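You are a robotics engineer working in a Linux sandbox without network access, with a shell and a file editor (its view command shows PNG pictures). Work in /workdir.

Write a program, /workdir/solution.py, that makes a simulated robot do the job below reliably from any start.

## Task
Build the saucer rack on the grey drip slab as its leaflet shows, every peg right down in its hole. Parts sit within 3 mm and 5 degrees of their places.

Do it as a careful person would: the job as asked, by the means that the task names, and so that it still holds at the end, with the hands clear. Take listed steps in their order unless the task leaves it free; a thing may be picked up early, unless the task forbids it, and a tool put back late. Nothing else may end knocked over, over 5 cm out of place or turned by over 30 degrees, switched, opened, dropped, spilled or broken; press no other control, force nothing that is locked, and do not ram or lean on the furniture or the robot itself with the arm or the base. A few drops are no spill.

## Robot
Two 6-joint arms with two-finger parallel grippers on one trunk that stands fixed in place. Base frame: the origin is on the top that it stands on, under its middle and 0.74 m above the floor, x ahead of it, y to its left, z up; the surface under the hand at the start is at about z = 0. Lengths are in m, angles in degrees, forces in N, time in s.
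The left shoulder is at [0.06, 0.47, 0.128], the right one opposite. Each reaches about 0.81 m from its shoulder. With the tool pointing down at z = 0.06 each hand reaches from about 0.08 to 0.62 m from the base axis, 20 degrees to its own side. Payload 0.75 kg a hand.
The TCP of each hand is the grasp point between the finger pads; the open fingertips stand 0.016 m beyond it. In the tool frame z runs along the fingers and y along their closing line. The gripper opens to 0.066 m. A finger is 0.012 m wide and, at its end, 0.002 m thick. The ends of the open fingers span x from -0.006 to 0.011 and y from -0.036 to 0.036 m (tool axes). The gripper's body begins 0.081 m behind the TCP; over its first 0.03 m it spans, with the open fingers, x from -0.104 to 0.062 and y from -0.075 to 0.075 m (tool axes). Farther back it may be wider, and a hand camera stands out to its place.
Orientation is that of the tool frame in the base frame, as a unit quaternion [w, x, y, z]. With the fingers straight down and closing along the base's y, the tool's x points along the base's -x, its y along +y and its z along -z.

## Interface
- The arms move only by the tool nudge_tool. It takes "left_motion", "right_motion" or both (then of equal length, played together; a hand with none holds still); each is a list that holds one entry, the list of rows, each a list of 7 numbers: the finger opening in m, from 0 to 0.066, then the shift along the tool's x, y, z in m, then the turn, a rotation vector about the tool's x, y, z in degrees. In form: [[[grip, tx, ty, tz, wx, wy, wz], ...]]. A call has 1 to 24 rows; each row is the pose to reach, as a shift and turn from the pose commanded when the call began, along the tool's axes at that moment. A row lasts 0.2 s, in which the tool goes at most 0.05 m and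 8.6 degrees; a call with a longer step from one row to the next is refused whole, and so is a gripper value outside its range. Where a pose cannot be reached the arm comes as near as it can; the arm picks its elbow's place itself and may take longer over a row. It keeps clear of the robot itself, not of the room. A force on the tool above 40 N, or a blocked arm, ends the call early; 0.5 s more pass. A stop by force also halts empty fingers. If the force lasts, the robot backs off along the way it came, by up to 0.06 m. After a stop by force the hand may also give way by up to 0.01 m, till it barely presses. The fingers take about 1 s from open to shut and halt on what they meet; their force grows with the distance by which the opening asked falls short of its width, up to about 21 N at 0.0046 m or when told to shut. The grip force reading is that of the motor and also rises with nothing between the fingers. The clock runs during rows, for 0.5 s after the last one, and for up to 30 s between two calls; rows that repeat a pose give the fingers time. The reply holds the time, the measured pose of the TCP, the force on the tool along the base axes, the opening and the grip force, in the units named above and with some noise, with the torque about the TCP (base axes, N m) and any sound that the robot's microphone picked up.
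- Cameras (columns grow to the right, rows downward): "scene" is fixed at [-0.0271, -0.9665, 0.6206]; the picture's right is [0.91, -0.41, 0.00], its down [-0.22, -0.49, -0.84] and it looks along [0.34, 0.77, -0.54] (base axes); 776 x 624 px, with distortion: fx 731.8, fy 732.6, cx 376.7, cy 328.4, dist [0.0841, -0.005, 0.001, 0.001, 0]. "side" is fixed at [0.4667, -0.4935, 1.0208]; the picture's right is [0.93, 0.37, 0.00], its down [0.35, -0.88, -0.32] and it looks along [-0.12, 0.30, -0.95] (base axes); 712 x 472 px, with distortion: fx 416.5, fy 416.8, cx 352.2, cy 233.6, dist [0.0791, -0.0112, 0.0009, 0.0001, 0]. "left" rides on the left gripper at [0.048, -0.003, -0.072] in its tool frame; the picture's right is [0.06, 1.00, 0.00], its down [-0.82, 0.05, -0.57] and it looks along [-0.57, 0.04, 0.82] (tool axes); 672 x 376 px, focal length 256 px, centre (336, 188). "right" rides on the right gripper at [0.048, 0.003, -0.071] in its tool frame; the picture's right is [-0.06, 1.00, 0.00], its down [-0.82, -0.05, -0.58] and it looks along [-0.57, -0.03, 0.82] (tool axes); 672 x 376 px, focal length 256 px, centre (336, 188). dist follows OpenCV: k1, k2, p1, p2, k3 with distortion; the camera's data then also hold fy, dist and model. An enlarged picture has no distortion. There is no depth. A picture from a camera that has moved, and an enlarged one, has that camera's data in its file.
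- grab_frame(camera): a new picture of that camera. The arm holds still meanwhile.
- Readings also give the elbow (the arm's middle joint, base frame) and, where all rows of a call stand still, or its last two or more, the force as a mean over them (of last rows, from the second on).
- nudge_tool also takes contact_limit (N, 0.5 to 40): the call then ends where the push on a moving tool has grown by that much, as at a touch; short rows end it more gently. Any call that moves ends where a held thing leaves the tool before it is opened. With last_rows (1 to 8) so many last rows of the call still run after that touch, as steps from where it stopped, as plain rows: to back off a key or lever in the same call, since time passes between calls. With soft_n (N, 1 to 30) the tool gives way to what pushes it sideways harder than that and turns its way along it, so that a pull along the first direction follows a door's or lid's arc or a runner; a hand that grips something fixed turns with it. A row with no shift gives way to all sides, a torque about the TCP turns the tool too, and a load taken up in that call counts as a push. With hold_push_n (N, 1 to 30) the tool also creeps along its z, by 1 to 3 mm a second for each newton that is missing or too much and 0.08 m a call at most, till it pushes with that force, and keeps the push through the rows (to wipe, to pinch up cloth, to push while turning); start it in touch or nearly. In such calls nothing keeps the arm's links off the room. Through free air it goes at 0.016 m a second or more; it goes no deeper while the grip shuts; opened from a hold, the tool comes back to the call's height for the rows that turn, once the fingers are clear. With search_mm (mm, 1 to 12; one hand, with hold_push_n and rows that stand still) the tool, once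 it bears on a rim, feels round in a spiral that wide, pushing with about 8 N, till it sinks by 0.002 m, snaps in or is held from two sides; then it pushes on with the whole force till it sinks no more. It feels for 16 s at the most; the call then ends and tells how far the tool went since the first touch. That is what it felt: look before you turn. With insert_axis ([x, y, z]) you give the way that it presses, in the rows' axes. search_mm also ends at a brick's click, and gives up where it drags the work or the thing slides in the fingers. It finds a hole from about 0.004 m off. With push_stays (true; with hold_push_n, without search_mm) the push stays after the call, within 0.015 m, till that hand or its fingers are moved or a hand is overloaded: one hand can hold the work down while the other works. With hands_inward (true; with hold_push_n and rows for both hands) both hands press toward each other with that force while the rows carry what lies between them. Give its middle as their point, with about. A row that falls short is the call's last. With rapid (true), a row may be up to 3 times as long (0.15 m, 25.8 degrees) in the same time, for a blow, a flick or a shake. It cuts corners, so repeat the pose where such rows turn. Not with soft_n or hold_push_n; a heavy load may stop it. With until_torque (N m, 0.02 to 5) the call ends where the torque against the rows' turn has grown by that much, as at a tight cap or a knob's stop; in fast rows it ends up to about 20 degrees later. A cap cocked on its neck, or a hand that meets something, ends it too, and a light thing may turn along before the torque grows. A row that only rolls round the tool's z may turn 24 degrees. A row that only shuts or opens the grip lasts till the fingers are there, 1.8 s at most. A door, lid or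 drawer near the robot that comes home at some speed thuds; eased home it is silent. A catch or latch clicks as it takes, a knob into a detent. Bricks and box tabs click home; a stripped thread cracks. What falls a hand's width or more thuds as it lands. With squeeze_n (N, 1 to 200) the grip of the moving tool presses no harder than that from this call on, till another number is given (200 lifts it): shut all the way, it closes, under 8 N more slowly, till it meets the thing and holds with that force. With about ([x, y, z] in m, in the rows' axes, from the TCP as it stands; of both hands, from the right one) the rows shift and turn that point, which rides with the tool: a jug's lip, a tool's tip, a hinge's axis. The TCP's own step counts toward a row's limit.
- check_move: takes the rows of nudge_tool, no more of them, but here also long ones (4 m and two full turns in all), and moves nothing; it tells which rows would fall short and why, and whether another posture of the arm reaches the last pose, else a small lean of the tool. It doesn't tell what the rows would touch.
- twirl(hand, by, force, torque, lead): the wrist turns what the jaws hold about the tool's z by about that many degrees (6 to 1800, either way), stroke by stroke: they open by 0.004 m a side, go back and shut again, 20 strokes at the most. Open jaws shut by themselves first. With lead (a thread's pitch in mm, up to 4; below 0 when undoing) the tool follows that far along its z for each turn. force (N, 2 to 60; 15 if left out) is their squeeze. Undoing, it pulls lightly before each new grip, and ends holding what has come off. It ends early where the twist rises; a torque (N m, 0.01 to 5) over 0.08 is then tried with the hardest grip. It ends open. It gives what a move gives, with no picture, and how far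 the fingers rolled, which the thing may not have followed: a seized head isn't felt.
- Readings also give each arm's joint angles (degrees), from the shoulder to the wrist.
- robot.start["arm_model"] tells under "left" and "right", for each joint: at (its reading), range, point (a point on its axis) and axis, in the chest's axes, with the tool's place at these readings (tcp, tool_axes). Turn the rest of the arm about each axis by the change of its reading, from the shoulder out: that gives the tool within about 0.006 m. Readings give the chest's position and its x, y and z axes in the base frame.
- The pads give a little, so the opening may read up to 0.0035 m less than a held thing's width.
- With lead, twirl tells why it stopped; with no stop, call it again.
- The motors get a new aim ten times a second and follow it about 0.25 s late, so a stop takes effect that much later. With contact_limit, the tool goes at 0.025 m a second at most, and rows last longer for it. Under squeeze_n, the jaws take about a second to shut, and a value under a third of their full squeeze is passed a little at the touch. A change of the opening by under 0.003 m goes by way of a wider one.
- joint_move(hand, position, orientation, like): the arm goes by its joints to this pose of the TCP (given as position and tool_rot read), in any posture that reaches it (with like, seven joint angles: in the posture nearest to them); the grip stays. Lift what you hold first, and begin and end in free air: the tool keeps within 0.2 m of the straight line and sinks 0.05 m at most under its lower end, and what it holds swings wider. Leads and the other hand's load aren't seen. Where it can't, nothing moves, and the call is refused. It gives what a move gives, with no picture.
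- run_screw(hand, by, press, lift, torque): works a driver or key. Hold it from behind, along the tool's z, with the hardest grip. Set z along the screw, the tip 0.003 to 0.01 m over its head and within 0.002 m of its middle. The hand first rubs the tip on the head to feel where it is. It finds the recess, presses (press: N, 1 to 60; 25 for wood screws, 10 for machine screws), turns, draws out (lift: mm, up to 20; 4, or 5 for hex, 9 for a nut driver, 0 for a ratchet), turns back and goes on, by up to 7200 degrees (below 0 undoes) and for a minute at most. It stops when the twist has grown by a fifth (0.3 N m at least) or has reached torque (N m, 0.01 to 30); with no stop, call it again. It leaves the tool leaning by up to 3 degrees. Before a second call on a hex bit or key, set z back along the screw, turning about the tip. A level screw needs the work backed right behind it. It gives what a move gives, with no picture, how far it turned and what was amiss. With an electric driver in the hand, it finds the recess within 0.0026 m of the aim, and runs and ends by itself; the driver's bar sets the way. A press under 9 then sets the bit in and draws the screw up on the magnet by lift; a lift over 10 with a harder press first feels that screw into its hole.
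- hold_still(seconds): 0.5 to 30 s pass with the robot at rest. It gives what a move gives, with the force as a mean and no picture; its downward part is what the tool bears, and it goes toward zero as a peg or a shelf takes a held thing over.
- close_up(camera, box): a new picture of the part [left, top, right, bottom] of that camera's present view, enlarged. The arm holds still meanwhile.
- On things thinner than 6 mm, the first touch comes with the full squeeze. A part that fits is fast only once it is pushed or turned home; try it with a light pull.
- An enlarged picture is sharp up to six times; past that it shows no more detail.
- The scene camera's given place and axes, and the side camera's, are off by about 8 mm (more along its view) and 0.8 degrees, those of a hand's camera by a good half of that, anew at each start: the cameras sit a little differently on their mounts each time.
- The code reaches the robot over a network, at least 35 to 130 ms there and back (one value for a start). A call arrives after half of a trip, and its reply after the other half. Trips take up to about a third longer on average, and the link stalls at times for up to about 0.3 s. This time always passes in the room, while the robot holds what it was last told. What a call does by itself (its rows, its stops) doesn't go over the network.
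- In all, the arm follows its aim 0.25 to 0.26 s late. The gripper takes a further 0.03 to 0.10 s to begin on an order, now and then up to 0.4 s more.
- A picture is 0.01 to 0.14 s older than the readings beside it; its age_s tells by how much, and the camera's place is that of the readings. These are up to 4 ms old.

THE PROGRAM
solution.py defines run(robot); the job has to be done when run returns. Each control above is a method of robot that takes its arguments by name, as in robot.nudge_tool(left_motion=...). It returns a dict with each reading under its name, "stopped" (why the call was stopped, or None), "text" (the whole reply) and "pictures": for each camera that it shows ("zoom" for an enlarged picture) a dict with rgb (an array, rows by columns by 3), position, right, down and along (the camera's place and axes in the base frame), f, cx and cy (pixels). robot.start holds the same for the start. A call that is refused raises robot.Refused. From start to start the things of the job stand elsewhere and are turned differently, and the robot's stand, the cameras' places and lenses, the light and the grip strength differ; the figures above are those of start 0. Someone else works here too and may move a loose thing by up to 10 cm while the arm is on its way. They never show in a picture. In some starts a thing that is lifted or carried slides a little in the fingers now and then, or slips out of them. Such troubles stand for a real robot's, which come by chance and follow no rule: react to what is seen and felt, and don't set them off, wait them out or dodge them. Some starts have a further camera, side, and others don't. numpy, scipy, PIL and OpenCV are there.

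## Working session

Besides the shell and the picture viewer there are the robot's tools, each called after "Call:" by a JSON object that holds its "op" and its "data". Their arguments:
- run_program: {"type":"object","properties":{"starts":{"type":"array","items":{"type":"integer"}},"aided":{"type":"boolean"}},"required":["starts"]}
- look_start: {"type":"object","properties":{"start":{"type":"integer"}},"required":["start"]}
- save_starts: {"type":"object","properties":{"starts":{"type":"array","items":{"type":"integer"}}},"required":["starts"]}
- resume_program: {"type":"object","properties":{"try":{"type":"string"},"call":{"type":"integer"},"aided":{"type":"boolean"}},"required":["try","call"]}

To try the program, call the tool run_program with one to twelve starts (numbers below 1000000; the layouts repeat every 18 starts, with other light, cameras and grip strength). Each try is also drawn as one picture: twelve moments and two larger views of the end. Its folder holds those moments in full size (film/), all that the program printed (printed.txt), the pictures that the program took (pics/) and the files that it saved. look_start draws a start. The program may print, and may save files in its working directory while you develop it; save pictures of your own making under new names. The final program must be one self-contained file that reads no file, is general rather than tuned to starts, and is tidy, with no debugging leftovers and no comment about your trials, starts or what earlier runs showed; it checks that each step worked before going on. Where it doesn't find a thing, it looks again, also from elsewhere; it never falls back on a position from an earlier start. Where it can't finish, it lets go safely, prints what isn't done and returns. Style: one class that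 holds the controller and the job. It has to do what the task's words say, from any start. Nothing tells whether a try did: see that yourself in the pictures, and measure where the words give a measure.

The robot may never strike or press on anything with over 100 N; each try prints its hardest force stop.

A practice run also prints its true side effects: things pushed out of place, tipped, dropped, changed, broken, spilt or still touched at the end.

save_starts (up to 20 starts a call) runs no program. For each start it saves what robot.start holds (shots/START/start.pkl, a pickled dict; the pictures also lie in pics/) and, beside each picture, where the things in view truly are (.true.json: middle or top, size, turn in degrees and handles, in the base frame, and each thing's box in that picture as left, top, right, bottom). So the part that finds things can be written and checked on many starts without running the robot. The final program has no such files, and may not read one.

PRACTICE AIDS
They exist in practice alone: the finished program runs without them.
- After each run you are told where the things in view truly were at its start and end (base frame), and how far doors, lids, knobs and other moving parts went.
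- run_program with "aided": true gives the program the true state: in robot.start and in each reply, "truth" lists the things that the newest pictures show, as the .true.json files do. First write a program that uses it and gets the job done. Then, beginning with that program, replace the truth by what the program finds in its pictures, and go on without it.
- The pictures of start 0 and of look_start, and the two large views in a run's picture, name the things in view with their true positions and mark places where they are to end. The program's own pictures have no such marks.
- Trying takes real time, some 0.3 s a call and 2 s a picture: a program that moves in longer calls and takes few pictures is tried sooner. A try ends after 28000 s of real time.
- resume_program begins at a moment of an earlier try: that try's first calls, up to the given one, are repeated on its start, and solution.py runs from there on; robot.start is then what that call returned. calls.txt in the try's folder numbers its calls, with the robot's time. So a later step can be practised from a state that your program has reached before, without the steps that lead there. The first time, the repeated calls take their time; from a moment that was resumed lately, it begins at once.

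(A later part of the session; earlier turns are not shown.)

```bash
cd /workdir && cat src/a_base.py src/b_class.py
```

```text
"""Builds the saucer rack: rails, short pegs, tall pegs, handle bars, teaspoon holder.

The hand camera's pictures are matched with edge models of the parts. One Kalman filter holds the
poses of all parts and the calibration of the arms, so every move is planned in the true frame.
Poses are 4 x 4 matrices, lengths are in metres and angles in radians.
"""
from contextlib import suppress
from functools import cache
from itertools import combinations, islice
from operator import itemgetter
from types import SimpleNamespace as Record

import cv2
import numpy as np
from scipy import ndimage
from scipy.optimize import differential_evolution
from scipy.spatial import ConvexHull
from scipy.spatial.transform import Rotation

MM = 0.001
DEG = np.pi / 180
UP = np.array([0.0, 0.0, 1.0])

# Kinds of edge: outlines of wood, of the slab and of the peg holder, rims of holes, outlines of wood
# in the hand's shadow and of the fingers. BARE is the colour of the empty table.
WOOD, SLATE, TEAL, HOLE, SHADED, DARK, BARE = range(7)
# By how many pixels each kind of edge seems to lie outside its true place, and how sharp it is.
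EDGE_BIAS = np.array([-0.2, -0.2, -0.45, -0.23, -0.1])
EDGE_WIDTH = np.array([0.5, 1.2, 0.8, 0.5, 0.5]) * MM
# What one picture cannot tell about a part: shift, turn and a common offset of its edges in pixels.
MODEL_ERROR = np.array([0.1 * MM] * 3 + [0.05 * DEG] * 3 + [0.25])

# The rack, in the slab's frame (x towards the ring). A part's origin is the middle of its underside.
SLAB_TOP = 12 * MM
RAIL_X, RAIL_Y = -36 * MM, 40 * MM
RING_X = 116 * MM
SHORT_HOLES = (-40 * MM, 0.0, 40 * MM)
TALL_HOLES = (-80 * MM, 80 * MM)
SHOULDER = 100 * MM
HOLDER_HOLES = [(44 * MM * i, 22 * MM * j, 6 * MM) for i in range(-2, 3) for j in (-1, 1)]
# Where a part takes the foot or the hole of the next one.
SOCKETS = {"rail": [(x, 0, 0) for x in SHORT_HOLES + TALL_HOLES], "tall peg": [(0, 0, SHOULDER)]}
COUNTS = {"holder": 1, "rail": 2, "cup": 1, "bar": 2, "tall peg": 4, "short peg": 6}

# boxes: (low corner, high corner); rods: (x, y, foot, top, radius, chamfer below, chamfer above);
# holes: (x, z, radius); all in mm.
SHAPES = {
    "slab": Record(edge=SLATE, boxes=[((-157.75, -61.65, 2.3), (157.75, 61.65, 10.05))], rods=[], holes=[]),
    "pins": Record(edge=WOOD, boxes=[], holes=[],
                   rods=[(x, y, 12, 26, 4, 0, 1.1) for x in (-139, 67) for y in (-40, 40)]),
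    "holder": Record(edge=TEAL, boxes=[((-106, -39.9, 0), (106, 39.9, 21.8))], rods=[], holes=[]),
    "rail": Record(edge=WOOD, boxes=[((-114, -11.05, 0), (114, 11.05, 17.85))], rods=[],
                   holes=[(x, 17.85, 5.45) for x in (-80, -40, 0, 40, 80)]
                   + [(x, 17.85, 4.65) for x in (-103, 103)]),
    "bar": Record(edge=WOOD, boxes=[((-53.75, -8.65, 0.2), (53.75, 8.65, 11.8))], rods=[],
                  holes=[(x, 12, 4) for x in (-40, 40)]),
    "short peg": Record(edge=WOOD, boxes=[], holes=[], rods=[(0, 0, 0, 70, 5, 1.4, 1.4)]),
    "tall peg": Record(edge=WOOD, boxes=[], holes=[],
                       rods=[(0, 0, 0, 100, 5, 1.4, 0.5), (0, 0, 100, 112, 3, 0, 1.2)]),
    "cup": Record(edge=WOOD, boxes=[], holes=[], rods=[(0, 0, 0, 80, 27, 0.5, 1.0)]),
}

# The hand in the tool frame, in mm. For a finger, y counts outwards from its gripping face.
OPEN = 0.066
FINGER_EDGES = [((7.15, 2.83, 16), (12.0, 11.8, -6.5), (1, 1, 0)),
                ((7.15, -0.08, 16), (-2.4, -0.11, 16), (0, -1, 1)),
                ((-2.4, -0.11, 16), (-15.8, 3.63, -20.8), (-1, -1, 0))]
FINGER_HULLS = [
    [(7.2, 0, 16), (7.2, 2.9, 16), (-2.4, 0, 16), (-2.4, 2.9, 16), (16, 4, -25), (16, 19.2, -25),
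     (-19.2, 4.5, -30), (-19.2, 21, -30)],
    [(16, 4, -25), (16, 22, -25), (22, 5, -33), (22, 24, -33), (27, 6, -42), (27, 26, -42),
     (25, 7, -55), (25, 26, -55), (-19.2, 4.5, -30), (-19.2, 22, -30), (-32, 7, -60), (-32, 26, -60)]]
HAND_BOXES = [((-34, -58, -82), (22, 58, -58)), ((-36, -76, -130), (22, 76, -76)),
              ((-108, -26, -165), (-30, 26, -80)), ((20, -13, -94), (66, 16, -62)),
              ((-38, -38, -235), (38, 38, -130))]
PAD = np.array([2, 0, 11]) * MM
CAMERA_SPOT = np.array([48, 0, -71]) * MM

# How the parts are handled, in mm. width: between the fingers; depth: how far a part sinks onto its
# seat; feet: the holes or the foot that must meet it; points: where to hold it; core: a line inside
# it; aside: where the hand stops beside its seat to look, along the tool's x and y.
HANDLING = {
    "rail": Record(width=22, depth=14, feet=(-103, 103), aside=(0, 0), core=((-100, 0, 14), (100, 0, 14)),
                   points=[(x, 0, 9) for x in (0, 20, -20, 45, -45)]),
    "short peg": Record(width=10, depth=18, feet=(0,), aside=(-15, 0), core=((0, 0, 25), (0, 0, 60)),
                        points=[(0, 0, 56), (0, 0, 63), (0, 0, 46)]),
    "tall peg": Record(width=10, depth=18, feet=(0,), aside=(-15, 0), core=((0, 0, 78), (0, 0, 100)),
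                       points=[(0, 0, 78), (0, 0, 92), (0, 0, 60)]),
    "bar": Record(width=18, depth=12, feet=(-40, 40), aside=(0, 55), core=((-30, 0, 6), (30, 0, 6)),
                  points=[(x, 0, 7.5) for x in (0, 15, -15)]),
    "cup": Record(width=54, depth=6, feet=(0,), aside=(0, 0), core=((0, 0, 30), (0, 0, 70)),
                  points=[(0, 0, 62), (0, 0, 50)]),
}
PITCHES = np.array([0, 10, -10, 18, -18, 25, -25, 32, 38, -35, 45, -45, 55, -55, 65, 90]) * DEG
# How a part enters its seat: the point that is centred (0 is its first foot, 1 its last), and the
# heights of its feet in mm before and after that. A bar takes one tip first, since tips can give way.
LEVEL_ENTRY = [(0.5, 3, -6)]
BAR_ENTRY = [(0, (3, 10), (-4, 3)), (1, (-4, 3), -5)]
# Sideways offsets in mm for one attempt after the other to find a seat.
OFFSETS = [(0, 0), (0, 0), (0.9, 0), (-0.9, 0), (0, 0.9), (0, -0.9)]
# The cost of a grip above which a part is first moved to a better place.
AWKWARD = 6.0
MOST_STEPS = 45

# The elbow's angle below which an arm is too stretched to steer.
LEAST_BEND = 24 * DEG
# How far each joint trails its aim through friction, before it is learnt, and the play of the tool.
DEAD_BAND = np.array([0.27, 0.55, 0.45, 0.13, 0.08, 0.25]) * DEG
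JOINT_ERROR = np.array([1.5, 1.2, 1.2, 4, 4, 4]) * DEG
ARM_PLAY = np.array([0.4 * MM] * 3 + [0.12 * DEG] * 3)

# Standard deviations of a part's pose: found on the table, sitting in a seat, and added at each step.
ON_TABLE = np.array([5 * MM, 5 * MM, 0.05 * MM, 0.02 * DEG, 0.02 * DEG, 3 * DEG])
SEATED = np.array([0.6 * MM, 0.6 * MM, 0.15 * MM, 0.1 * DEG, 0.1 * DEG, 0.4 * DEG])
DRIFT = np.array([0.15 * MM, 0.15 * MM, 0.03 * MM, 0.02 * DEG, 0.02 * DEG, 0.05 * DEG])
# The same for a held part, in the tool's axes: just gripped, after a slip, and without one.
GRIPPED = np.array([0.7 * MM, 0.6 * MM, 0.7 * MM, 1.0 * DEG, 1.2 * DEG, 0.7 * DEG])
SLIPPED = np.array([1.2 * MM, 0.3 * MM, 1.5 * MM, 0.4 * DEG, 1.5 * DEG, 0.3 * DEG])
CREEP = np.array([0.15 * MM, 0.1 * MM, 0.4 * MM, 0.15 * DEG, 0.4 * DEG, 0.1 * DEG])

# Where a hand looks from: x, y, z, then yaw and pitch in degrees. The second round of the search
# looks from other sides and farther out.
SEARCH = [[(0.24, -0.21, 0.31, 0, 3), (0.22, -0.05, 0.28, 20, 12), (0.33, -0.04, 0.27, 60, 20),
           (0.28, -0.15, 0.27, 90, 10), (0.22, -0.30, 0.28, 90, 0), (0.38, -0.14, 0.27, 0, 15),
           (0.38, -0.30, 0.30, 0, 12), (0.42, -0.48, 0.30, 0, 10), (0.27, -0.33, 0.30, -90, 0),
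           (0.27, -0.47, 0.30, 0, 0), (0.17, -0.22, 0.30, 0, -15)],
          [(0.27, -0.24, 0.27, 0, 0), (0.16, -0.10, 0.28, 90, 10), (0.15, 0.0, 0.27, 60, 25),
           (0.28, 0.0, 0.26, 75, 28), (0.38, -0.08, 0.26, 45, 25), (0.40, -0.22, 0.27, 70, 10),
           (0.43, -0.36, 0.29, -30, 10), (0.36, -0.50, 0.29, -60, 10), (0.24, -0.55, 0.30, -60, 0),
           (0.22, -0.34, 0.27, -70, -5), (0.18, -0.26, 0.27, 110, 0), (0.33, -0.20, 0.25, -60, 0)]]
LEFT_VIEWS = [(0.24, 0.10, 0.27, -90, 12), (0.20, 0.06, 0.25, -45, 10), (0.36, 0.10, 0.25, -110, 10),
              (0.30, 0.10, 0.22, -20, 15)]
INSPECTION = [(-0.03, 0.0, 0.22, 0, 5), (0.0, 0.06, 0.22, -90, 5), (0.0, -0.06, 0.22, 90, 5)]

# The part of the table that is searched, as a grid of points.
CELL = 2 * MM
CELLS = np.moveaxis(np.mgrid[0:0.72:CELL, -0.7:0.3:CELL, 0:1], 0, -1)[:, :, 0]


# ---------------------------------------------------------------- poses

def turn(vector):
    """The rotation matrix of a rotation vector."""
    return cv2.Rodrigues(np.asarray(vector, float))[0]


def nearest_rotation(matrix):
    return Rotation.from_matrix(matrix).as_matrix()


def pose(position=(0, 0, 0), rotation=None):
    result = np.eye(4)
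    result[:3, 3] = position
    if rotation is not None:
        result[:3, :3] = rotation
    return result


def flat(x, y, z=0.0, yaw=0.0):
    """An upright pose."""
    return pose((x, y, z), turn(yaw * UP))


def inverse(frame):
    return pose(-frame[:3, :3].T @ frame[:3, 3], frame[:3, :3].T)


def apply(frame, points):
    return np.asarray(points) @ frame[:3, :3].T + frame[:3, 3]


def shifted(frame, shift):
    return pose(frame[:3, 3] + shift, frame[:3, :3])


def from_step(step):
    """The pose given by a shift and a rotation vector."""
    return pose(step[:3], turn(step[3:]))


def to_step(frame):
    return np.r_[frame[:3, 3], Rotation.from_matrix(frame[:3, :3]).as_rotvec()]


def adjoint(frame):
    """Turns a small step in a frame's own axes into a shift of the world's origin and a turn."""
    result = np.kron(np.eye(2), frame[:3, :3])
    result[:3, 3:] = np.cross(frame[:3, 3], frame[:3, :3].T).T
    return result


def between(start, end, share):
    return start @ from_step(share * to_step(inverse(start) @ end))


def apart(first, second):
    """The distance and the angle between two poses."""
    step = to_step(inverse(first) @ second)
    return np.linalg.norm(step[:3]), np.linalg.norm(step[3:])


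def heading(frame):
    return np.arctan2(frame[1, 0], frame[0, 0])


def lean_of(frame):
    return np.arccos(np.clip(frame[2, 2], -1, 1))


def pointing_down(yaw, pitch=0.0, roll=0.0):
    """A tool orientation. The camera looks towards yaw; a positive pitch swings the fingers that way."""
    return turn(yaw * UP) @ np.diag([-1.0, 1.0, -1.0]) @ turn([0, -pitch, 0]) @ turn([roll, 0, 0])


def spread(shift, angle):
    """Six standard deviations from shifts in mm and angles in degrees (each one value or three)."""
    return np.r_[np.broadcast_to(shift, 3) * MM, np.broadcast_to(angle, 3) * DEG]


# ---------------------------------------------------------------- kinematics

def forward(arm, joints):
    """The tool's pose relative to the shoulder, and the direction and a point of each joint axis."""
    links = (0 * UP, arm.upper, 0 * UP, arm.fore * UP, 0 * UP, arm.hand * UP)
    rotation, point, axes, points = np.eye(3), np.zeros(3), [], []
    for angle, axis, link in zip(joints, np.eye(3)[[2, 1, 1, 2, 1, 2]], links):
        axes.append(rotation @ axis)
        points.append(point)
        rotation = rotation @ turn(angle * axis)
        point = point + rotation @ link
    return pose(point, rotation), np.array(axes), np.array(points)


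def backward(arm, tool):
    """The elbow-up joint angles for a tool pose relative to the shoulder; stretched if too far."""
    wrist = tool[:3, 3] - arm.hand * tool[:3, 2]
    upper, span = np.linalg.norm(arm.upper), np.linalg.norm(wrist)
    cosine = (span ** 2 - upper ** 2 - arm.fore ** 2) / (2 * upper * arm.fore)
    bend, crank = np.arccos(np.clip(cosine, -1, 1)), np.arctan2(arm.upper[0], arm.upper[2])
    waist = np.arctan2(wrist[1], wrist[0])
    shoulder = (np.arctan2(np.hypot(wrist[0], wrist[1]), wrist[2]) - crank
                - np.arctan2(arm.fore * np.sin(bend), upper + arm.fore * np.cos(bend)))
    rest = (turn(waist * UP) @ turn([0, shoulder + bend + crank, 0])).T @ tool[:3, :3]
    return np.array([waist, shoulder, bend + crank, np.arctan2(rest[1, 2], rest[0, 2]),
                     np.arccos(np.clip(rest[2, 2], -1, 1)), np.arctan2(rest[2, 1], -rest[2, 0])])


def row_lengths(path, tool_of):
    """The length of each step of a joint path, as a share of the longest row that the robot takes."""
    tools = [tool_of(joints) for joints in path]
    return np.array([np.max(np.divide(apart(a, b), (0.048, 8.3 * DEG))) for a, b in zip(tools, tools[1:])])


def paced(path, tool_of, speed):
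    """Joint positions along a path, one for each row, easing in and out. Speed 1 is nearly the top."""
    along = np.r_[0, np.cumsum(row_lengths(path, tool_of) + 1e-9)]
    rows = np.arange(int(along[-1] / (0.85 * speed)) + 3) + 1
    steps = np.minimum(np.minimum(rows / 2, rows[::-1] / 3), 1)
    marks = np.cumsum(steps) / steps.sum() * along[-1]
    return np.transpose([np.interp(marks, along, column) for column in np.transpose(path)])


def within_row_limits(path, tool_of):
    """The path after its first point, with steps that are too long for a row split up."""
    return [point for a, b, length in zip(path, path[1:], row_lengths(path, tool_of))
            for point in np.linspace(a, b, int(length) + 2)[1:]]


# ---------------------------------------------------------------- shapes

@cache
def bounds(kind):
    """The low and the high corner of a box around a part."""
    shape = SHAPES[kind]
    corners = [corner for box in shape.boxes for corner in box]
    for x, y, foot, top, radius, _, _ in shape.rods:
        corners += [(x - radius, y - radius, foot), (x + radius, y + radius, top)]
    return np.min(corners, 0) * MM, np.max(corners, 0) * MM


def box_outline(eye, low, high, kind, step):
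    """Samples (points, tangents, outward directions, kinds) on the outline of a box seen from eye."""
    corners, pieces = np.array([low, high]), []
    for along in range(3):
        b, c = (along + 1) % 3, (along + 2) % 3
        count = max(2, int((high[along] - low[along]) / step))
        for i, j in ((0, 0), (0, 1), (1, 0), (1, 1)):
            out = np.zeros(3)
            out[b], out[c] = 2 * i - 1, 2 * j - 1
            if ((eye[b] - corners[i, b]) * out[b] > 0) == ((eye[c] - corners[j, c]) * out[c] > 0):
                continue
            points = np.zeros((count, 3))
            points[:, along] = np.linspace(low[along] + 3 * MM, high[along] - 3 * MM, count)
            points[:, b], points[:, c] = corners[i, b], corners[j, c]
            pieces.append((points, np.tile(np.eye(3)[along], (count, 1)), np.tile(out, (count, 1)),
                           np.full(count, kind)))
    return pieces


def circle(centre, radius, count, kind):
    angles = (np.arange(count) + 0.5) * 2 * np.pi / count
    out = np.c_[np.cos(angles), np.sin(angles), np.zeros(count)]
    return centre + radius * out, np.cross(UP, out), out, np.full(count, kind)


def rod_outline(eye, rod, step):
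    """Samples on the outline of an upright wooden rod with chamfered ends."""
    x, y, foot, top, radius, below, above = rod
    towards, pieces = eye[:2] - (x, y), []
    distance = np.linalg.norm(towards)
    if distance > 1.05 * radius:
< truncated lines 312-654 >
...body made of (pose, solids) pairs."""
    planes = [piece.planes @ inverse(frame) for frame, pieces in placed for piece in pieces]
    return Record(planes=np.concatenate(planes), starts=np.cumsum([0] + [len(rows) for rows in planes[:-1]]),
                  points=np.concatenate([apply(frame, piece.points) for frame, pieces in placed
                                         for piece in pieces]))


def nearest(body, points):
    """A lower bound for the distance of points from a body; negative for a point inside it."""
    heights = body.planes[:, :3] @ points.T + body.planes[:, 3:]
    return np.maximum.reduceat(heights, body.starts).min(initial=np.inf)


def clearance(hand, tool, room):
    """The gap between a body that rides on the tool and the room, at a pose of the tool."""
    own, others = apply(tool, hand.points), apply(inverse(tool), room.points)
    close = ((others > hand.points.min(0) - 0.03) & (others < hand.points.max(0) + 0.03)).all(1)
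    lowest = own[np.argsort(own[:, 2])[:250]]
    return min(nearest(hand, others[close]), nearest(room, lowest), lowest[0, 2] + 4 * MM)


# ---------------------------------------------------------------- grips

def opening(kind):
    return min((HANDLING[kind].width + 12) * MM, OPEN)


def feet_of(kind):
    return np.outer(HANDLING[kind].feet, (MM, 0, 0))


@cache
def twins(kind, with_flips=False):
    """The turns that leave a part looking the same: about its upright axis, or also end over end."""
    turns = [flat(0, 0, 0, yaw) for yaw in np.arange(0, 360, 180 if SHAPES[kind].boxes else 15) * DEG]
    if with_flips and kind in ("rail", "bar", "short peg"):
        flip = from_step([0, 0, sum(bounds(kind))[2], np.pi, 0, 0])
        turns += [flip @ twin for twin in turns]
    return turns


@cache
def holds(kind):
    """The tool's possible poses in a part's frame, with their costs, cheapest first."""
    result = []
    for rank, point in enumerate(np.array(HANDLING[kind].points) * MM):
        for pitch in PITCHES:
            hold = pose(point - pointing_down(0, pitch) @ PAD, pointing_down(0, pitch))
            cost = 0.3 * rank + 2 * abs(pitch)
            if "peg" in kind:
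                foot = inverse(hold)[:3, 3] - CAMERA_SPOT
                cost += 3 * (pitch < 0) + 3 * (np.arctan2(-foot[0], foot[2]) < 4 * DEG)
            result.append((cost, hold))
    return sorted(result, key=lambda pair: pair[0])


def above_floor(tool, place, kind):
    """A tool pose, raised so that the fingertips stay above whatever a part at this place lies on."""
    floor = min(apply(place, piece.points)[:, 2].min() for piece in part_solids(kind))
    tips = apply(tool, np.array(FINGER_HULLS[0][:4]) * MM)[:, 2].min()
    return shifted(tool, max(0, floor + 1.5 * MM - tips) * UP)


def new_seat(kind, parent, local, depth, facing=None):
    """A place for a part. Where there is a choice, the fingers close across the facing direction."""
    return Record(kind=kind, parent=parent, local=local, depth=depth * MM, facing=facing)


def leaflet_steps():
    """The kind and the place on the slab of each part, in the order of the leaflet."""
    sides = (RAIL_Y, -RAIL_Y)
    steps = [("rail", flat(RAIL_X, y, SLAB_TOP)) for y in sides]
    for kind, holes in (("short peg", SHORT_HOLES), ("tall peg", TALL_HOLES)):
        steps += [(kind, flat(RAIL_X + x, y, SLAB_TOP)) for y in sides for x in holes]
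    steps += [("bar", flat(RAIL_X + x, 0, SLAB_TOP + SHOULDER, 90 * DEG)) for x in TALL_HOLES]
    return steps + [("cup", flat(RING_X, 0, SLAB_TOP))]
# ---------------------------------------------------------------- the robot and the job

class RackBuilder:
    """Holds the arms, the estimate of the scene and the steps of the job."""

    def __init__(self, robot):
        self.robot = robot
        self.covariance = np.zeros((0, 0))
        self.frames, self.parts, self.seats, self.cards, self.avoided = [], [], [], [], []
        self.slab, self.unfound, self.bare = None, None, np.zeros(CELLS.shape[:2])
        self.right, self.left = self.new_arm("right"), self.new_arm("left")

    # ------------------------------------------------------------ the estimate

    def new_slot(self, deviation):
        size = len(self.covariance)
        self.covariance = np.pad(self.covariance, (0, 6))
        self.covariance[size:, size:] = np.diag(deviation ** 2)
        return slice(size, size + 6)

    def new_frame(self, parent, local, deviation, **fields):
        """A frame of the estimate. Its pose is that of its parent, times link, times local."""
        frame = Record(slot=self.new_slot(deviation), parent=parent, link=np.eye(4), local=local, **fields)
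        self.frames.append(frame)
        return frame

    def new_part(self, kind, parent, local, deviation):
        part = self.new_frame(parent, local, deviation, kind=kind)
        self.parts.append(part)
        return part

    def forget(self, part):
        """Drops a part from the estimate, with all that stands in it."""
        self.parts = [other for other in self.parts if other is not part and other.parent is not part]

    def known(self, kind):
        return [part for part in self.parts if part.kind == kind]

    def missing(self):
        return [kind for kind, count in COUNTS.items() for _ in range(count - len(self.known(kind)))]

    def attach(self, frame, parent, local, deviation, about=None):
        """Gives a frame a new parent and forgets what was known about it."""
        frame.parent, frame.local = parent, local
        self.covariance[frame.slot] = self.covariance[:, frame.slot] = 0
        self.loosen(frame, deviation, about)

    def loosen(self, frame, deviation, about=None):
        """Adds doubt about a frame's pose, in its own axes or in those of a pose in its parent."""
        spreads = adjoint(np.eye(4) if about is None else inverse(frame.local) @ about) * deviation
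        self.covariance[frame.slot, frame.slot] += spreads @ spreads.T

    def where(self, frame):
        return np.eye(4) if frame is None else self.where(frame.parent) @ frame.link @ frame.local

    def twists(self, frame):
        """How a frame moves in the world (shift of the origin, turn) with each entry of the state."""
        if frame is None:
            return np.zeros((6, len(self.covariance)))
        result = self.twists(frame.parent)
        result[:, frame.slot] = adjoint(self.where(frame))
        if frame is self.right or frame is self.left:
            _, axes, points = forward(frame, frame.joints + frame.offsets)
            result[:, frame.offset_slot] = (adjoint(frame.parent.local)
                                            @ np.c_[np.cross(points, axes), axes].T)
        return result

    def amend(self, step):
        for frame in self.frames:
            frame.local = frame.local @ from_step(step[frame.slot])
        for arm in (self.right, self.left):
            arm.offsets = arm.offsets + step[arm.offset_slot]
            arm.link = forward(arm, arm.joints + arm.offsets)[0]

    def set_joints(self, arm, joints):
        """Takes a joint reading. The arm's local pose is its play, which fades as the arm moves."""
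        kept = np.exp(-np.linalg.norm(joints - arm.joints) / (40 * DEG))
        arm.local = from_step(kept * to_step(arm.local))
        self.covariance[arm.slot] *= kept
        self.covariance[:, arm.slot] *= kept
        self.loosen(arm, np.sqrt(1 - kept ** 2) * ARM_PLAY)
        arm.joints, arm.link = joints, forward(arm, joints + arm.offsets)[0]

    def new_arm(self, name):
        start = self.robot.start
        model = start["arm_model"][name]
        points = np.array(model["point"])
        shoulder, upper = points[1] + start["chest position"], points[3] - points[1]
        crank = np.arctan2(upper @ np.cross(model["axis"][1], UP), upper[2]) - model["at"][1] * DEG
        base = self.new_frame(None, pose(shoulder), spread((3, 3, 2), 0.6))
        arm = self.new_frame(base, np.eye(4), ARM_PLAY, name=name, shoulder=shoulder, held=None, camera=None)
        arm.upper = np.linalg.norm(upper) * np.array([np.sin(crank), 0, np.cos(crank)])
        arm.fore, arm.hand = np.linalg.norm(points[5] - points[3]), np.linalg.norm(model["tcp"] - points[5])
        arm.limits = np.delete(model["range"], 2, 0) * DEG + [4 * DEG, -4 * DEG]
        arm.limits[4, 0] = 12 * DEG
        arm.offsets, arm.offset_slot = np.zeros(6), self.new_slot(JOINT_ERROR)
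        reading = pose(model["tcp"] + shoulder - points[1], nearest_rotation(np.transpose(model["tool_axes"])))
        arm.joints = backward(arm, shifted(reading, -shoulder))
        arm.link = forward(arm, arm.joints)[0]
        arm.given_mount = inverse(reading) @ camera_pose(start["pictures"][name])
        arm.gap, arm.grip = start[name + "_finger_gap"], OPEN
        arm.aim, arm.band = arm.joints.copy(), DEAD_BAND.copy()
        arm.doubt = np.array([np.diag([band, 0.3 * band]) ** 2 for band in DEAD_BAND])
        return arm

    def tool_at(self, arm, joints):
        """The true tool pose at these joint readings."""
        return arm.parent.local @ forward(arm, joints + arm.offsets)[0] @ arm.local

    def joints_for(self, arm, tool):
        """The joint readings at which the tool truly has this pose, or None where it is out of reach."""
        joints = backward(arm, inverse(arm.parent.local) @ tool @ inverse(arm.local)) - arm.offsets
        usable = (joints > arm.limits[:, 0]).all() and (joints < arm.limits[:, 1]).all()
        return joints if usable and joints[2] > LEAST_BEND else None

    # ------------------------------------------------------------ moving an arm

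    def call(self, control, **arguments):
        try:
            return getattr(self.robot, control)(**arguments)
        except self.robot.Refused as refusal:
            raise RuntimeError(f"{control} was refused: {refusal}") from refusal

    def take_reading(self, arm, reply):
        w, x, y, z = reply[arm.name + "_tool_rot"]
        tool = pose(reply[arm.name + "_position"] - arm.shoulder, Rotation.from_quat([x, y, z, w]).as_matrix())
        self.set_joints(arm, backward(arm, tool))
        arm.gap = reply[arm.name + "_finger_gap"]

    def send(self, arm, aims, grips=None, **options):
        """Plays one row for each aim of the joints. Raises RuntimeError if the call is cut short."""
        grips = [arm.grip] * len(aims) if grips is None else grips
        for first in range(0, len(aims), 24):
            origin, rows = inverse(forward(arm, arm.aim)[0]), []
            for aim, grip in zip(aims[first:first + 24], grips[first:first + 24]):
                step = to_step(origin @ forward(arm, aim)[0])
                rows.append([float(grip), *step[:3].tolist(), *(step[3:] / DEG).tolist()])
            reply = self.call("nudge_tool", **{arm.name + "_motion": [rows]}, **options)
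            arm.aim, arm.grip = aim, grip
            self.take_reading(arm, reply)
            if reply["stopped"] or "out of reach" in reply["text"]:
                arm.aim = arm.joints.copy()
                arm.doubt[:, 0, 0] = (1.5 * DEG) ** 2
                raise RuntimeError(f"the {arm.name} arm was stopped: {reply['stopped'] or 'out of reach'}")
            if arm.held and not arm.grip and not self.holds_it(arm, arm.held):
                raise RuntimeError(f"the {arm.held.kind} has left the fingers")
        return reply

    def holds_it(self, arm, part):
        return -4.5 < arm.gap / MM - HANDLING[part.kind].width < 2

    def follow(self, arm, legs, speed=1.0, free=True, **options):
        """Moves along legs of joint positions, with each joint's aim ahead by its band of friction."""
        def tool_of(joints):
            return forward(arm, joints)[0]

        start = reached = arm.joints
        aims, way = [], np.zeros(6)
        for leg in legs:
            for point in paced([reached, *leg], tool_of, speed):
                moving = np.abs(point - reached) > 0.04 * DEG
                way, reached = np.where(moving, np.sign(point - reached), way), np.where(moving, point, reached)
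                aims += [reached + way * arm.band] if aims else [start + way * arm.band, reached + way * arm.band]
        reply = self.send(arm, within_row_limits([arm.aim, *aims, aims[-1]], tool_of), **options)
        change = 0.01 * np.linalg.norm(reached - start)
        arm.doubt += np.diag([change + 0.04 * DEG, 0.3 * change + 0.01 * DEG]) ** 2
        if free:
            if reply[arm.name + "_wrist_force"][2] > 10 and (self.where(arm) - self.tool_at(arm, reached))[2, 3] > 0.006:
                raise RuntimeError(f"the {arm.name} hand has met something on its way down")
            self.learn_friction(arm, way, 0.1 * DEG + 0.15 * np.linalg.norm(aims[-1] - aims[-2]))
        return reply

    def learn_friction(self, arm, way, scatter):
        """Refines each joint's aim and band from how far it trails the aim after a free move."""
        arm.aim = arm.aim.copy()
        for joint in np.flatnonzero(way):
            slope, doubt = np.array([1.0, way[joint]]), arm.doubt[joint]
            gain = doubt @ slope / (slope @ doubt @ slope + scatter ** 2)
            surprise = arm.aim[joint] - arm.joints[joint] - way[joint] * arm.band[joint]
            arm.aim[joint] -= gain[0] * surprise
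            arm.band[joint] = max(arm.band[joint] + gain[1] * surprise, 0)
            arm.doubt[joint] = doubt - np.outer(gain, slope @ doubt)

    def straight(self, arm, start, goal):
        """The joint positions along a straight line of the tool, or None if one is out of reach."""
        distance, angle = apart(start, goal)
        count = 1 + int(distance / (8 * MM) + angle / (5 * DEG))
        path = [self.joints_for(arm, between(start, goal, (k + 1) / count)) for k in range(count)]
        return None if any(joints is None for joints in path) else path

    def go_straight(self, arm, goal, speed=0.5, free=True, **options):
        path = self.straight(arm, self.where(arm), goal)
        if path is None:
            raise RuntimeError(f"the {arm.name} hand cannot reach its goal")
        return self.follow(arm, [path], speed, free, **options)

    def unfold(self, arm, goal):
        """Takes a stretched arm to a pose by its joints, since the tool cannot be steered from there."""
        joints = self.joints_for(arm, goal)
        tool = shifted(forward(arm, joints)[0], arm.shoulder)
        x, y, z, w = Rotation.from_matrix(tool[:3, :3]).as_quat().tolist()
        self.take_reading(arm, self.call("joint_move", hand=arm.name, position=tool[:3, 3].tolist(),
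                                         orientation=[w, x, y, z], like=[0, 0, 0, 90, 0, 90, 0]))
        arm.aim = joints

    def set_grip(self, arm, opening):
        """Opens or shuts the fingers while the joints rest in the middle of their bands."""
        relax = within_row_limits([arm.aim, arm.joints], lambda joints: forward(arm, joints)[0])
        return self.send(arm, [*relax, *[arm.joints] * 3], [arm.grip] * len(relax) + [opening] * 3)
```

```bash
cd /workdir && sed -n 310,660p src/a_base.py
```

```text
    distance = np.linalg.norm(towards)
    if distance > 1.05 * radius:
        count = max(2, int((top - foot) / step))
        heights = foot + below + (np.arange(count) + 0.5) / count * (top - foot - below - above)
        for side in (-1, 1):
            angle = np.arctan2(towards[1], towards[0]) + side * np.arccos(radius / distance)
            out = np.array([np.cos(angle), np.sin(angle), 0.0])
            pieces.append((np.array([x, y, 0]) + radius * out + heights[:, None] * UP,
                           np.tile(UP, (count, 1)), np.tile(out, (count, 1)), np.full(count, WOOD)))
    count = max(16, int(4 * np.pi * radius / step))
    for height, chamfer, way in ((foot, below, -1), (top, above, 1)):
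        rims = [(radius, height - way * chamfer, (1, 0), (1, way)),
                (radius - chamfer, height, (1, way), (0, way))]
        for size, z, face_a, face_b in rims:
            points, tangents, out, kinds = circle(np.array([x, y, z]), size, count, WOOD)
            sight = np.c_[((eye - points) * out).sum(1), (eye - points)[:, 2]]
            keep = (sight @ face_a > 0) != (sight @ face_b > 0)
            out = out * (face_a[0] + face_b[0]) + (face_a[1] + face_b[1]) * UP
            pieces.append((points[keep], tangents[keep], out[keep], kinds[keep]))
    return pieces


def outline(kind, eye, step):
    """All edge samples of a part seen from eye, in the part's frame."""
    shape, pieces = SHAPES[kind], []
    for low, high in shape.boxes:
        pieces += box_outline(eye, np.array(low) * MM, np.array(high) * MM, shape.edge, 1.5 * step)
    for rod in shape.rods:
        pieces += rod_outline(eye, np.array(rod) * MM, step)
    for x, z, radius in shape.holes:
        if eye[2] > z * MM + 0.3 * np.hypot(eye[0] - x * MM, eye[1]):
            count = int(np.clip(8 * radius * MM / step, 8, 24))
            pieces.append(circle(np.array([x, 0, z]) * MM, radius * MM, count, HOLE))
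    return [np.concatenate(column) for column in zip(*pieces)]


def entry(kind, eye, rays, shrink, wood_only=False):
    """For each ray eye + t * ray, the t at which it enters the part, or infinity."""
    shape, first = SHAPES[kind], np.full(len(rays), np.inf)
    rays = np.where(np.abs(rays) < 1e-9, 1e-9, rays)
    for low, high in shape.boxes if shape.edge == WOOD or not wood_only else []:
        a, b = (np.array(low) * MM + shrink - eye) / rays, (np.array(high) * MM - shrink - eye) / rays
        near, far = np.minimum(a, b).max(1), np.maximum(a, b).min(1)
        first = np.where((near < far) & (far > 0), np.minimum(first, near), first)
    for rod in shape.rods:
        x, y, foot, top, radius, below, above = np.array(rod) * MM
        offset = eye[:2] - (x, y)
        a, b = (rays[:, :2] ** 2).sum(1), rays[:, :2] @ offset
        square = b * b - a * (offset @ offset - (radius - shrink) ** 2)
        root = np.sqrt(np.maximum(square, 0))
        low = (foot + (max(shrink, below) if below else 0) - eye[2]) / rays[:, 2]
        high = (top - max(shrink, above) - eye[2]) / rays[:, 2]
        near = np.maximum((-b - root) / a, np.minimum(low, high))
        far = np.minimum((-b + root) / a, np.maximum(low, high))
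        first = np.where((square > 0) & (near < far) & (far > 0), np.minimum(first, near), first)
    return first


def finger_points(points, gap, side):
    return (np.array(points) * MM + [0, gap / 2, 0]) * [1, side, 1]


# ---------------------------------------------------------------- pictures

def table_white(rgb):
    """The colour of the white table top, taken from the bright quarter of a picture."""
    pixels = rgb.reshape(-1, 3)[::5].astype(float)
    brightness = pixels.sum(1)
    return np.median(pixels[brightness >= np.percentile(brightness, 75)], 0)


def camera_pose(picture):
    axes = np.array([picture["right"], picture["down"], picture["along"]]).T
    return pose(picture["position"], nearest_rotation(axes))


def make_view(picture, white):
    """A picture as three channels: warmth (red less blue), greenness and brightness."""
    rgb = cv2.GaussianBlur(picture["rgb"].astype(np.float32), (0, 0), 0.7) / np.float32(white)
    channels = np.dstack([rgb[..., 0] - rgb[..., 2], rgb[..., 1] - rgb[..., 0], rgb.mean(2)])
    return Record(channels=channels, masks={}, focal=picture["f"], size=np.array(rgb.shape[1::-1]),
                  centre=np.array([picture["cx"], picture["cy"]]) - 0.5)


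def colour_mask(view, colour):
    """Where a view shows wood, the slab's grey, the holder's teal or the bare table."""
    warm, green, light = np.moveaxis(view.channels, 2, 0)
    if colour == WOOD:
        return (warm > np.clip(light - 0.2, 0.06, 0.25) * light) & (green + 0.85 * warm > -0.01)
    if colour == SLATE:
        return (warm < -0.07 * light) & (warm > -0.35 * light) & (light > 0.27) & (green < 0.06)
    if colour == TEAL:
        return (green > 0.12 * light) & (warm < 0.1 * light) & (-warm < 1.4 * green)
    contrast = cv2.morphologyEx(light, cv2.MORPH_GRADIENT, np.ones((5, 5), np.uint8))
    return (light > 0.6) & (np.abs(warm) < 0.07) & (np.abs(green) < 0.05) & (contrast < 0.1)


def project(view, points):
    return view.centre + view.focal * points[..., :2] / np.maximum(points[..., 2:], MM)


def sample(image, pixels):
    pixels = pixels.astype(np.float32)
    return cv2.remap(image, pixels[..., 0], pixels[..., 1], cv2.INTER_LINEAR,
                     borderMode=cv2.BORDER_REPLICATE)


def edge_normals(view, points, tangents, outward):
    """The pixels of edge samples given in the camera frame, and their outward normals."""
    pixels = project(view, points)
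    normals = (project(view, points + 1e-4 * tangents) - pixels)[:, ::-1] * [1, -1]
    normals /= np.linalg.norm(normals, axis=1, keepdims=True) + 1e-12
    way = (normals * (project(view, points + 1e-4 * outward) - pixels)).sum(1)
    return pixels, normals * np.where(way < 0, -1, 1)[:, None]


def pixel_slopes(view, points, normals):
    """How far a sample moves along its normal for each metre that it moves in the camera frame."""
    depth = points[:, 2:]
    return view.focal / depth * np.c_[normals, -(normals * points[:, :2]).sum(1) / depth[:, 0]]


def find_edges(view, pixels, normals, kinds, reach):
    """Along each normal: the offset of the best edge of its kind, and its strength from 0 to 1."""
    half = int(np.ceil(np.max(reach))) + 4
    steps = np.arange(-half, half + 1.0)
    kinds, reach = kinds[:, None], np.reshape(reach, (-1, 1))
    aside = normals[:, ::-1] * [1, -1] * np.select([kinds == SLATE, kinds == HOLE], [3.0, 0.4], 1.0)
    lines = pixels[:, None] + steps[:, None] * normals[:, None]
    warm, green, light = np.moveaxis(
        sum(sample(view.channels, lines + k * aside[:, None]) for k in (-1, 0, 1)) / 3, 2, 0)
    cases = [kinds == WOOD, kinds == SLATE, kinds == TEAL]
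    signal = np.select(cases, [warm / 0.1, -warm / 0.06, green / 0.07], -light / 0.12)
    fall = signal[:, 2:-4] - signal[:, 4:-2]
    fall = np.where(kinds == SLATE, (fall + signal[:, 1:-5] - signal[:, 5:-1]) / 2, fall)
    fall = np.where(kinds == SHADED, np.maximum(fall, (warm[:, 2:-4] - warm[:, 4:-2]) / 0.1), fall)
    hue_in, hue_out = (warm / light)[:, :-6], (warm / light)[:, 6:]
    light_in, green_in = light[:, :-6], green[:, :-6]
    likely = np.select(
        cases + [kinds == HOLE, kinds == SHADED],
        [(hue_in > 0.15) & (hue_out < 0.6 * hue_in),
         (hue_in < -0.06) & (hue_out > -0.07) & (hue_out < 0.12) & (light_in > 0.33) & (green_in < 0.06),
         (green_in > 0.12 * light_in) & (hue_out < 0.15), hue_out > 0.2,
         (light_in < 0.45) | (hue_in > 0.15)],
        (light_in < 0.5) & (hue_in < 0.1))
    steps = steps[3:-3]
    peak = np.zeros(fall.shape, bool)
    peak[:, 1:-1] = (fall[:, 1:-1] >= fall[:, :-2]) & (fall[:, 1:-1] > fall[:, 2:])
    score = np.where(peak & likely & (fall > 0.25) & (np.abs(steps) <= reach + 0.5),
                     np.minimum(fall, 1.5 + 0.1 * fall) * np.exp(-0.5 * (steps / reach) ** 2), 0)
    rows, best = np.arange(len(pixels)), np.clip(score.argmax(1), 1, len(steps) - 2)
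    a, b, c = fall[rows, best - 1], fall[rows, best], fall[rows, best + 1]
    offsets = steps[best] + np.clip(0.5 * (a - c) / np.minimum(a - 2 * b + c, -1e-6), -0.5, 0.5)
    return offsets, np.where(score[rows, best] > 0, np.minimum(b, 1.0), 0.0)


def silhouette(view, bodies):
    """The pixels that convex bodies cover, with a margin. Their corners are in the camera frame."""
    mask = np.zeros(view.size[::-1], np.uint8)
    for corners in bodies:
        pixels = np.clip(project(view, corners), -9e3, 9e3)
        cv2.fillConvexPoly(mask, cv2.convexHull(pixels.astype(np.int32)), 1)
    width = 2 * int(3 + view.focal / 130) + 1
    return cv2.dilate(mask, np.ones((width, width), np.uint8)) > 0


def in_sight(view, pixels, hidden):
    """Which pixels lie in the picture and outside a mask of hidden ones."""
    column, row = np.moveaxis(np.clip(np.rint(pixels), 0, view.size - 1).astype(int), -1, 0)
    return ((pixels > 4) & (pixels < view.size - 5)).all(-1) & ~hidden[row, column]


def in_shadow(points, kinds):
    """The kinds of edge for samples on a held part, given in the tool's frame."""
    deep = (points[..., 2] < 8 * MM) & (np.linalg.norm(points, axis=-1) < 60 * MM)
    return np.where(deep & (kinds == WOOD), SHADED, kinds)


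def find_slip(view, mount, kind, local):
    """The held part's pose after the slide and pivot that explain a view best, and what they gain."""
    seen = inverse(mount) @ local
    points, tangents, outward, kinds = outline(kind, inverse(seen)[:3, 3], np.ptp(bounds(kind), 0).max() / 50)
    normals = edge_normals(view, apply(seen, points), tangents @ seen[:3, :3].T, outward @ seen[:3, :3].T)[1]
    slides = np.mgrid[-6:7:2, 0:1, -24:25].reshape(3, -1).T * MM
    best, still = (-np.inf, None), 0
    for pivot in np.arange(-14, 15) * DEG:
        turned = pose(PAD) @ from_step([0, 0, 0, 0, pivot, 0]) @ pose(-PAD) @ local
        moved = apply(turned, points) + slides[:, None]
        ahead = apply(inverse(mount), moved)
        pixels, margin = project(view, ahead), normals * 0.8 * MM * view.focal / ahead[..., 2:]
        inner, outer = sample(view.channels, pixels - margin), sample(view.channels, pixels + margin)
        warmer, darker = (inner - outer)[..., 0] / 0.12, (outer - inner)[..., 2] / 0.15
        role = in_shadow(moved, kinds)
        edge = np.select([role == WOOD, role == HOLE], [warmer, darker], np.maximum(warmer, darker))
        empty = (role != HOLE) & (inner[..., 2] > 0.45) & (inner[..., 0] < 0.08 * inner[..., 2])
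        scores = (np.where(empty, -2, np.clip(edge, 0, 1) - 1) * in_sight(view, pixels, view.hidden)).sum(1)
        scores -= np.abs(slides / MM) @ (0.5, 0, 0.15) + 0.15 * abs(pivot) / DEG
        still = still if pivot else scores[len(slides) // 2]
        if scores.max() > best[0]:
            best = scores.max(), shifted(turned, slides[scores.argmax()])
    return best[1], best[0] - still


def fit_mount(view, given, gap):
    """The camera's true pose on the hand, from the fingers' outlines, and the share of them found."""
    pieces = []
    for side in (-1, 1):
        for (start, end, out), count in zip(FINGER_EDGES, (24, 8, 24)):
            start, end = finger_points([start, end], gap, side)
            margin = 2 * MM / np.linalg.norm(end - start)
            pieces.append((np.linspace(start, end, 101)[np.linspace(100 * margin, 100 - 100 * margin,
                                                                    count).astype(int)],
                           np.tile(end - start, (count, 1)), np.tile(out, (count, 1)) * [1, side, 1]))
    points, tangents, outward = (np.concatenate(column) for column in zip(*pieces))

    def seen_from(mount):
        local = apply(inverse(mount), points)
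        return (local, *edge_normals(view, local, tangents @ mount[:3, :3], outward @ mount[:3, :3]))

    local, _, normals = seen_from(given)
    shifts = np.mgrid[-12:13:1.5, -12:13:1.5, -15:16:3].reshape(3, -1).T * MM
    pixels = project(view, local - (shifts @ given[:3, :3])[:, None])
    light = np.clip(view.channels[..., 2], 0.3, 0.55)
    contrast = sum(sample(light, pixels + d * normals) - sample(light, pixels - d * normals) for d in (3, 6))
    step = np.r_[shifts[contrast.sum(1).argmax()] @ given[:3, :3], 0, 0, 0]
    for reach in (10, 7, 4, 3, 2, 2):
        local, pixels, normals = seen_from(given @ from_step(step))
        offsets, strength = find_edges(view, pixels, normals, np.full(len(pixels), DARK), reach)
        slopes = pixel_slopes(view, local, normals)
        jacobian = -np.c_[slopes, np.cross(local, slopes)]
        weighted = jacobian.T * strength / (1 + (3 * offsets / reach) ** 2) / 0.3 ** 2
        prior = np.diag(spread(5, 0.35) ** -2.0)
        step += np.linalg.solve(weighted @ jacobian + prior, weighted @ offsets - prior @ step)
    return given @ from_step(step), np.mean((strength > 0) & (np.abs(offsets) < 1))


# ---------------------------------------------------------------- maps of the table

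def beyond_footprint(kind, points):
    """How far points, given in a part's frame, lie outside the area that it stands on."""
    half = bounds(kind)[1][:2]
    if SHAPES[kind].boxes:
        return (np.abs(points[..., :2]) - half).max(-1)
    return np.linalg.norm(points[..., :2], axis=-1) - half[0]


def kernel_offsets(kind):
    """The offsets of the cells of a map that a part and its surroundings can cover."""
    size = int(np.linalg.norm(bounds(kind)[1][:2]) / CELL) + 6
    return np.moveaxis(np.mgrid[-size:size + 1, -size:size + 1], 0, -1) * CELL


def best_footprint(share, kind):
    """The place on a map that a part's footprint fits best, and the contrast with its surroundings."""
    offsets, best = kernel_offsets(kind), (-np.inf, None)
    for yaw in np.arange(0, np.pi, 2.5 * DEG) if SHAPES[kind].boxes else [0.0]:
        beyond = beyond_footprint(kind, offsets @ turn(yaw * UP)[:2, :2])
        inner, ring = beyond < 0, (beyond > 3 * MM) & (beyond < 10 * MM)
        kernel = np.float32(inner / inner.sum() - 0.7 * ring / ring.sum())
        scores = cv2.filter2D(np.float32(share), -1, kernel, borderType=cv2.BORDER_CONSTANT)
        if scores.max() > best[0]:
            best = scores.max(), flat(*CELLS[np.unravel_index(scores.argmax(), scores.shape)][:2], 0, yaw)
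    return best


def poses_along(points, kind):
    """The poses in which a part could lie along a heap of points."""
    middle = points.mean(0)
    axis = np.linalg.svd(points - middle, full_matrices=False)[2][0]
    middle = middle + axis * np.percentile((points - middle) @ axis, [2, 98]).mean()
    side = np.cross(UP + 1e-6, axis)
    side /= np.linalg.norm(side)
    lying = pose(middle, np.c_[axis, side, np.cross(axis, side)])
    turns = [(0, 0, 0), (90, 0, 0)] if SHAPES[kind].boxes else [(0, 90, 0), (0, -90, 0)]
    return [lying @ pose(rotation=turn(np.array(angles) * DEG)) @ pose(-np.mean(bounds(kind), 0))
            for angles in turns]


def triangulate(first, second):
    """The points in the room where the features of two views agree."""
    pairs = cv2.BFMatcher().knnMatch(first.codes, second.codes, k=2)
    best = np.array([(a.queryIdx, a.trainIdx) for a, b in pairs if a.distance < 0.8 * b.distance], int)
    a, b = first.rays[best.reshape(-1, 2)[:, 0]], second.rays[best.reshape(-1, 2)[:, 1]]
    normal, baseline = np.cross(a, b), second.eye - first.eye
    sine = np.linalg.norm(normal, axis=1) + 1e-9
    depth = (np.cross(baseline, b) * normal).sum(1) / sine ** 2
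    good = (sine > 0.15) & (np.abs(normal @ baseline) < 2.5 * MM * sine) & (depth > 0.1) & (depth < 0.7)
    return first.eye + a[good] * depth[good, None]


def leaning_card(points):
    """The corners of a solid around the leaning card that most of these points lie on, or None."""
    terms = np.c_[np.ones(len(points)), points[:, 1:]]
    trios = np.random.default_rng(0).integers(len(points), size=(400, 3))
    planes = (np.linalg.pinv(terms[trios]) @ points[trios, :1])[..., 0]
    near = (np.abs(planes @ terms.T - points[:, 0]) < 3 * MM) & (np.abs(planes[:, 2:] - 0.7) < 0.6)
    on_card = near[near.sum(1).argmax()]
    if on_card.sum() < 12:
        return None
    plane = np.linalg.lstsq(terms[on_card], points[on_card, 0], rcond=None)[0]
    low, high = points[on_card].min(0) - 0.025, points[on_card].max(0) + 0.025
    return np.array([(x, y, z) for y in (low[1], high[1]) for z in (0, max(high[2], 0.2))
                     for x in (plane @ (1, y, z), high[0] + 0.2)])


# ---------------------------------------------------------------- solids

def solid(corners):
    """A convex solid as the planes of its faces and points along its edges."""
    hull = ConvexHull(corners)
    edges = {tuple(sorted(np.delete(face, k)))
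             for index, face in enumerate(hull.simplices) for k in range(3)
             if hull.equations[index, :3] @ hull.equations[hull.neighbors[index, k], :3] < 0.999}
    points = [np.linspace(a, b, 2 + int(np.linalg.norm(b - a) / (8 * MM))) for a, b in hull.points[list(edges)]]
    return Record(planes=np.unique(hull.equations.round(5), axis=0),
                  points=np.unique(np.concatenate(points).round(5), axis=0))


def block(low, high):
    return [(x, y, z) for x in (low[0], high[0]) for y in (low[1], high[1]) for z in (low[2], high[2])]


def prism(x, y, foot, top, radius, sides=8):
    rim = circle(np.array([x, y, 0.0]), radius / np.cos(np.pi / sides), sides, WOOD)[0]
    return np.r_[rim + foot * UP, rim + top * UP]


@cache
def part_solids(kind):
    shape = SHAPES[kind]
    corners = [block(*box) for box in shape.boxes]
    corners += [prism(*rod[:5], sides=16 if rod[4] > 10 else 8) for rod in shape.rods]
    if kind == "slab":
        corners = [block((-158, -62, 0), (158, 62, 12)), prism(RING_X / MM, 0, 12, 18, 32)]
    return [solid(np.array(points) * MM) for points in corners]


@cache
def hand_solids(gap_mm):
    return ([solid(finger_points(hull, gap_mm * MM, side)) for side in (-1, 1) for hull in FINGER_HULLS]
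            + [solid(np.array(block(*box)) * MM) for box in HAND_BOXES])


def joined(placed):
    """One body made of (pose, solids) pairs."""
    planes = [piece.planes @ inverse(frame) for frame, pieces in placed for piece in pieces]
    return Record(planes=np.concatenate(planes), starts=np.cumsum([0] + [len(rows) for rows in planes[:-1]]),
                  points=np.concatenate([apply(frame, piece.points) for frame, pieces in placed
                                         for piece in pieces]))
```

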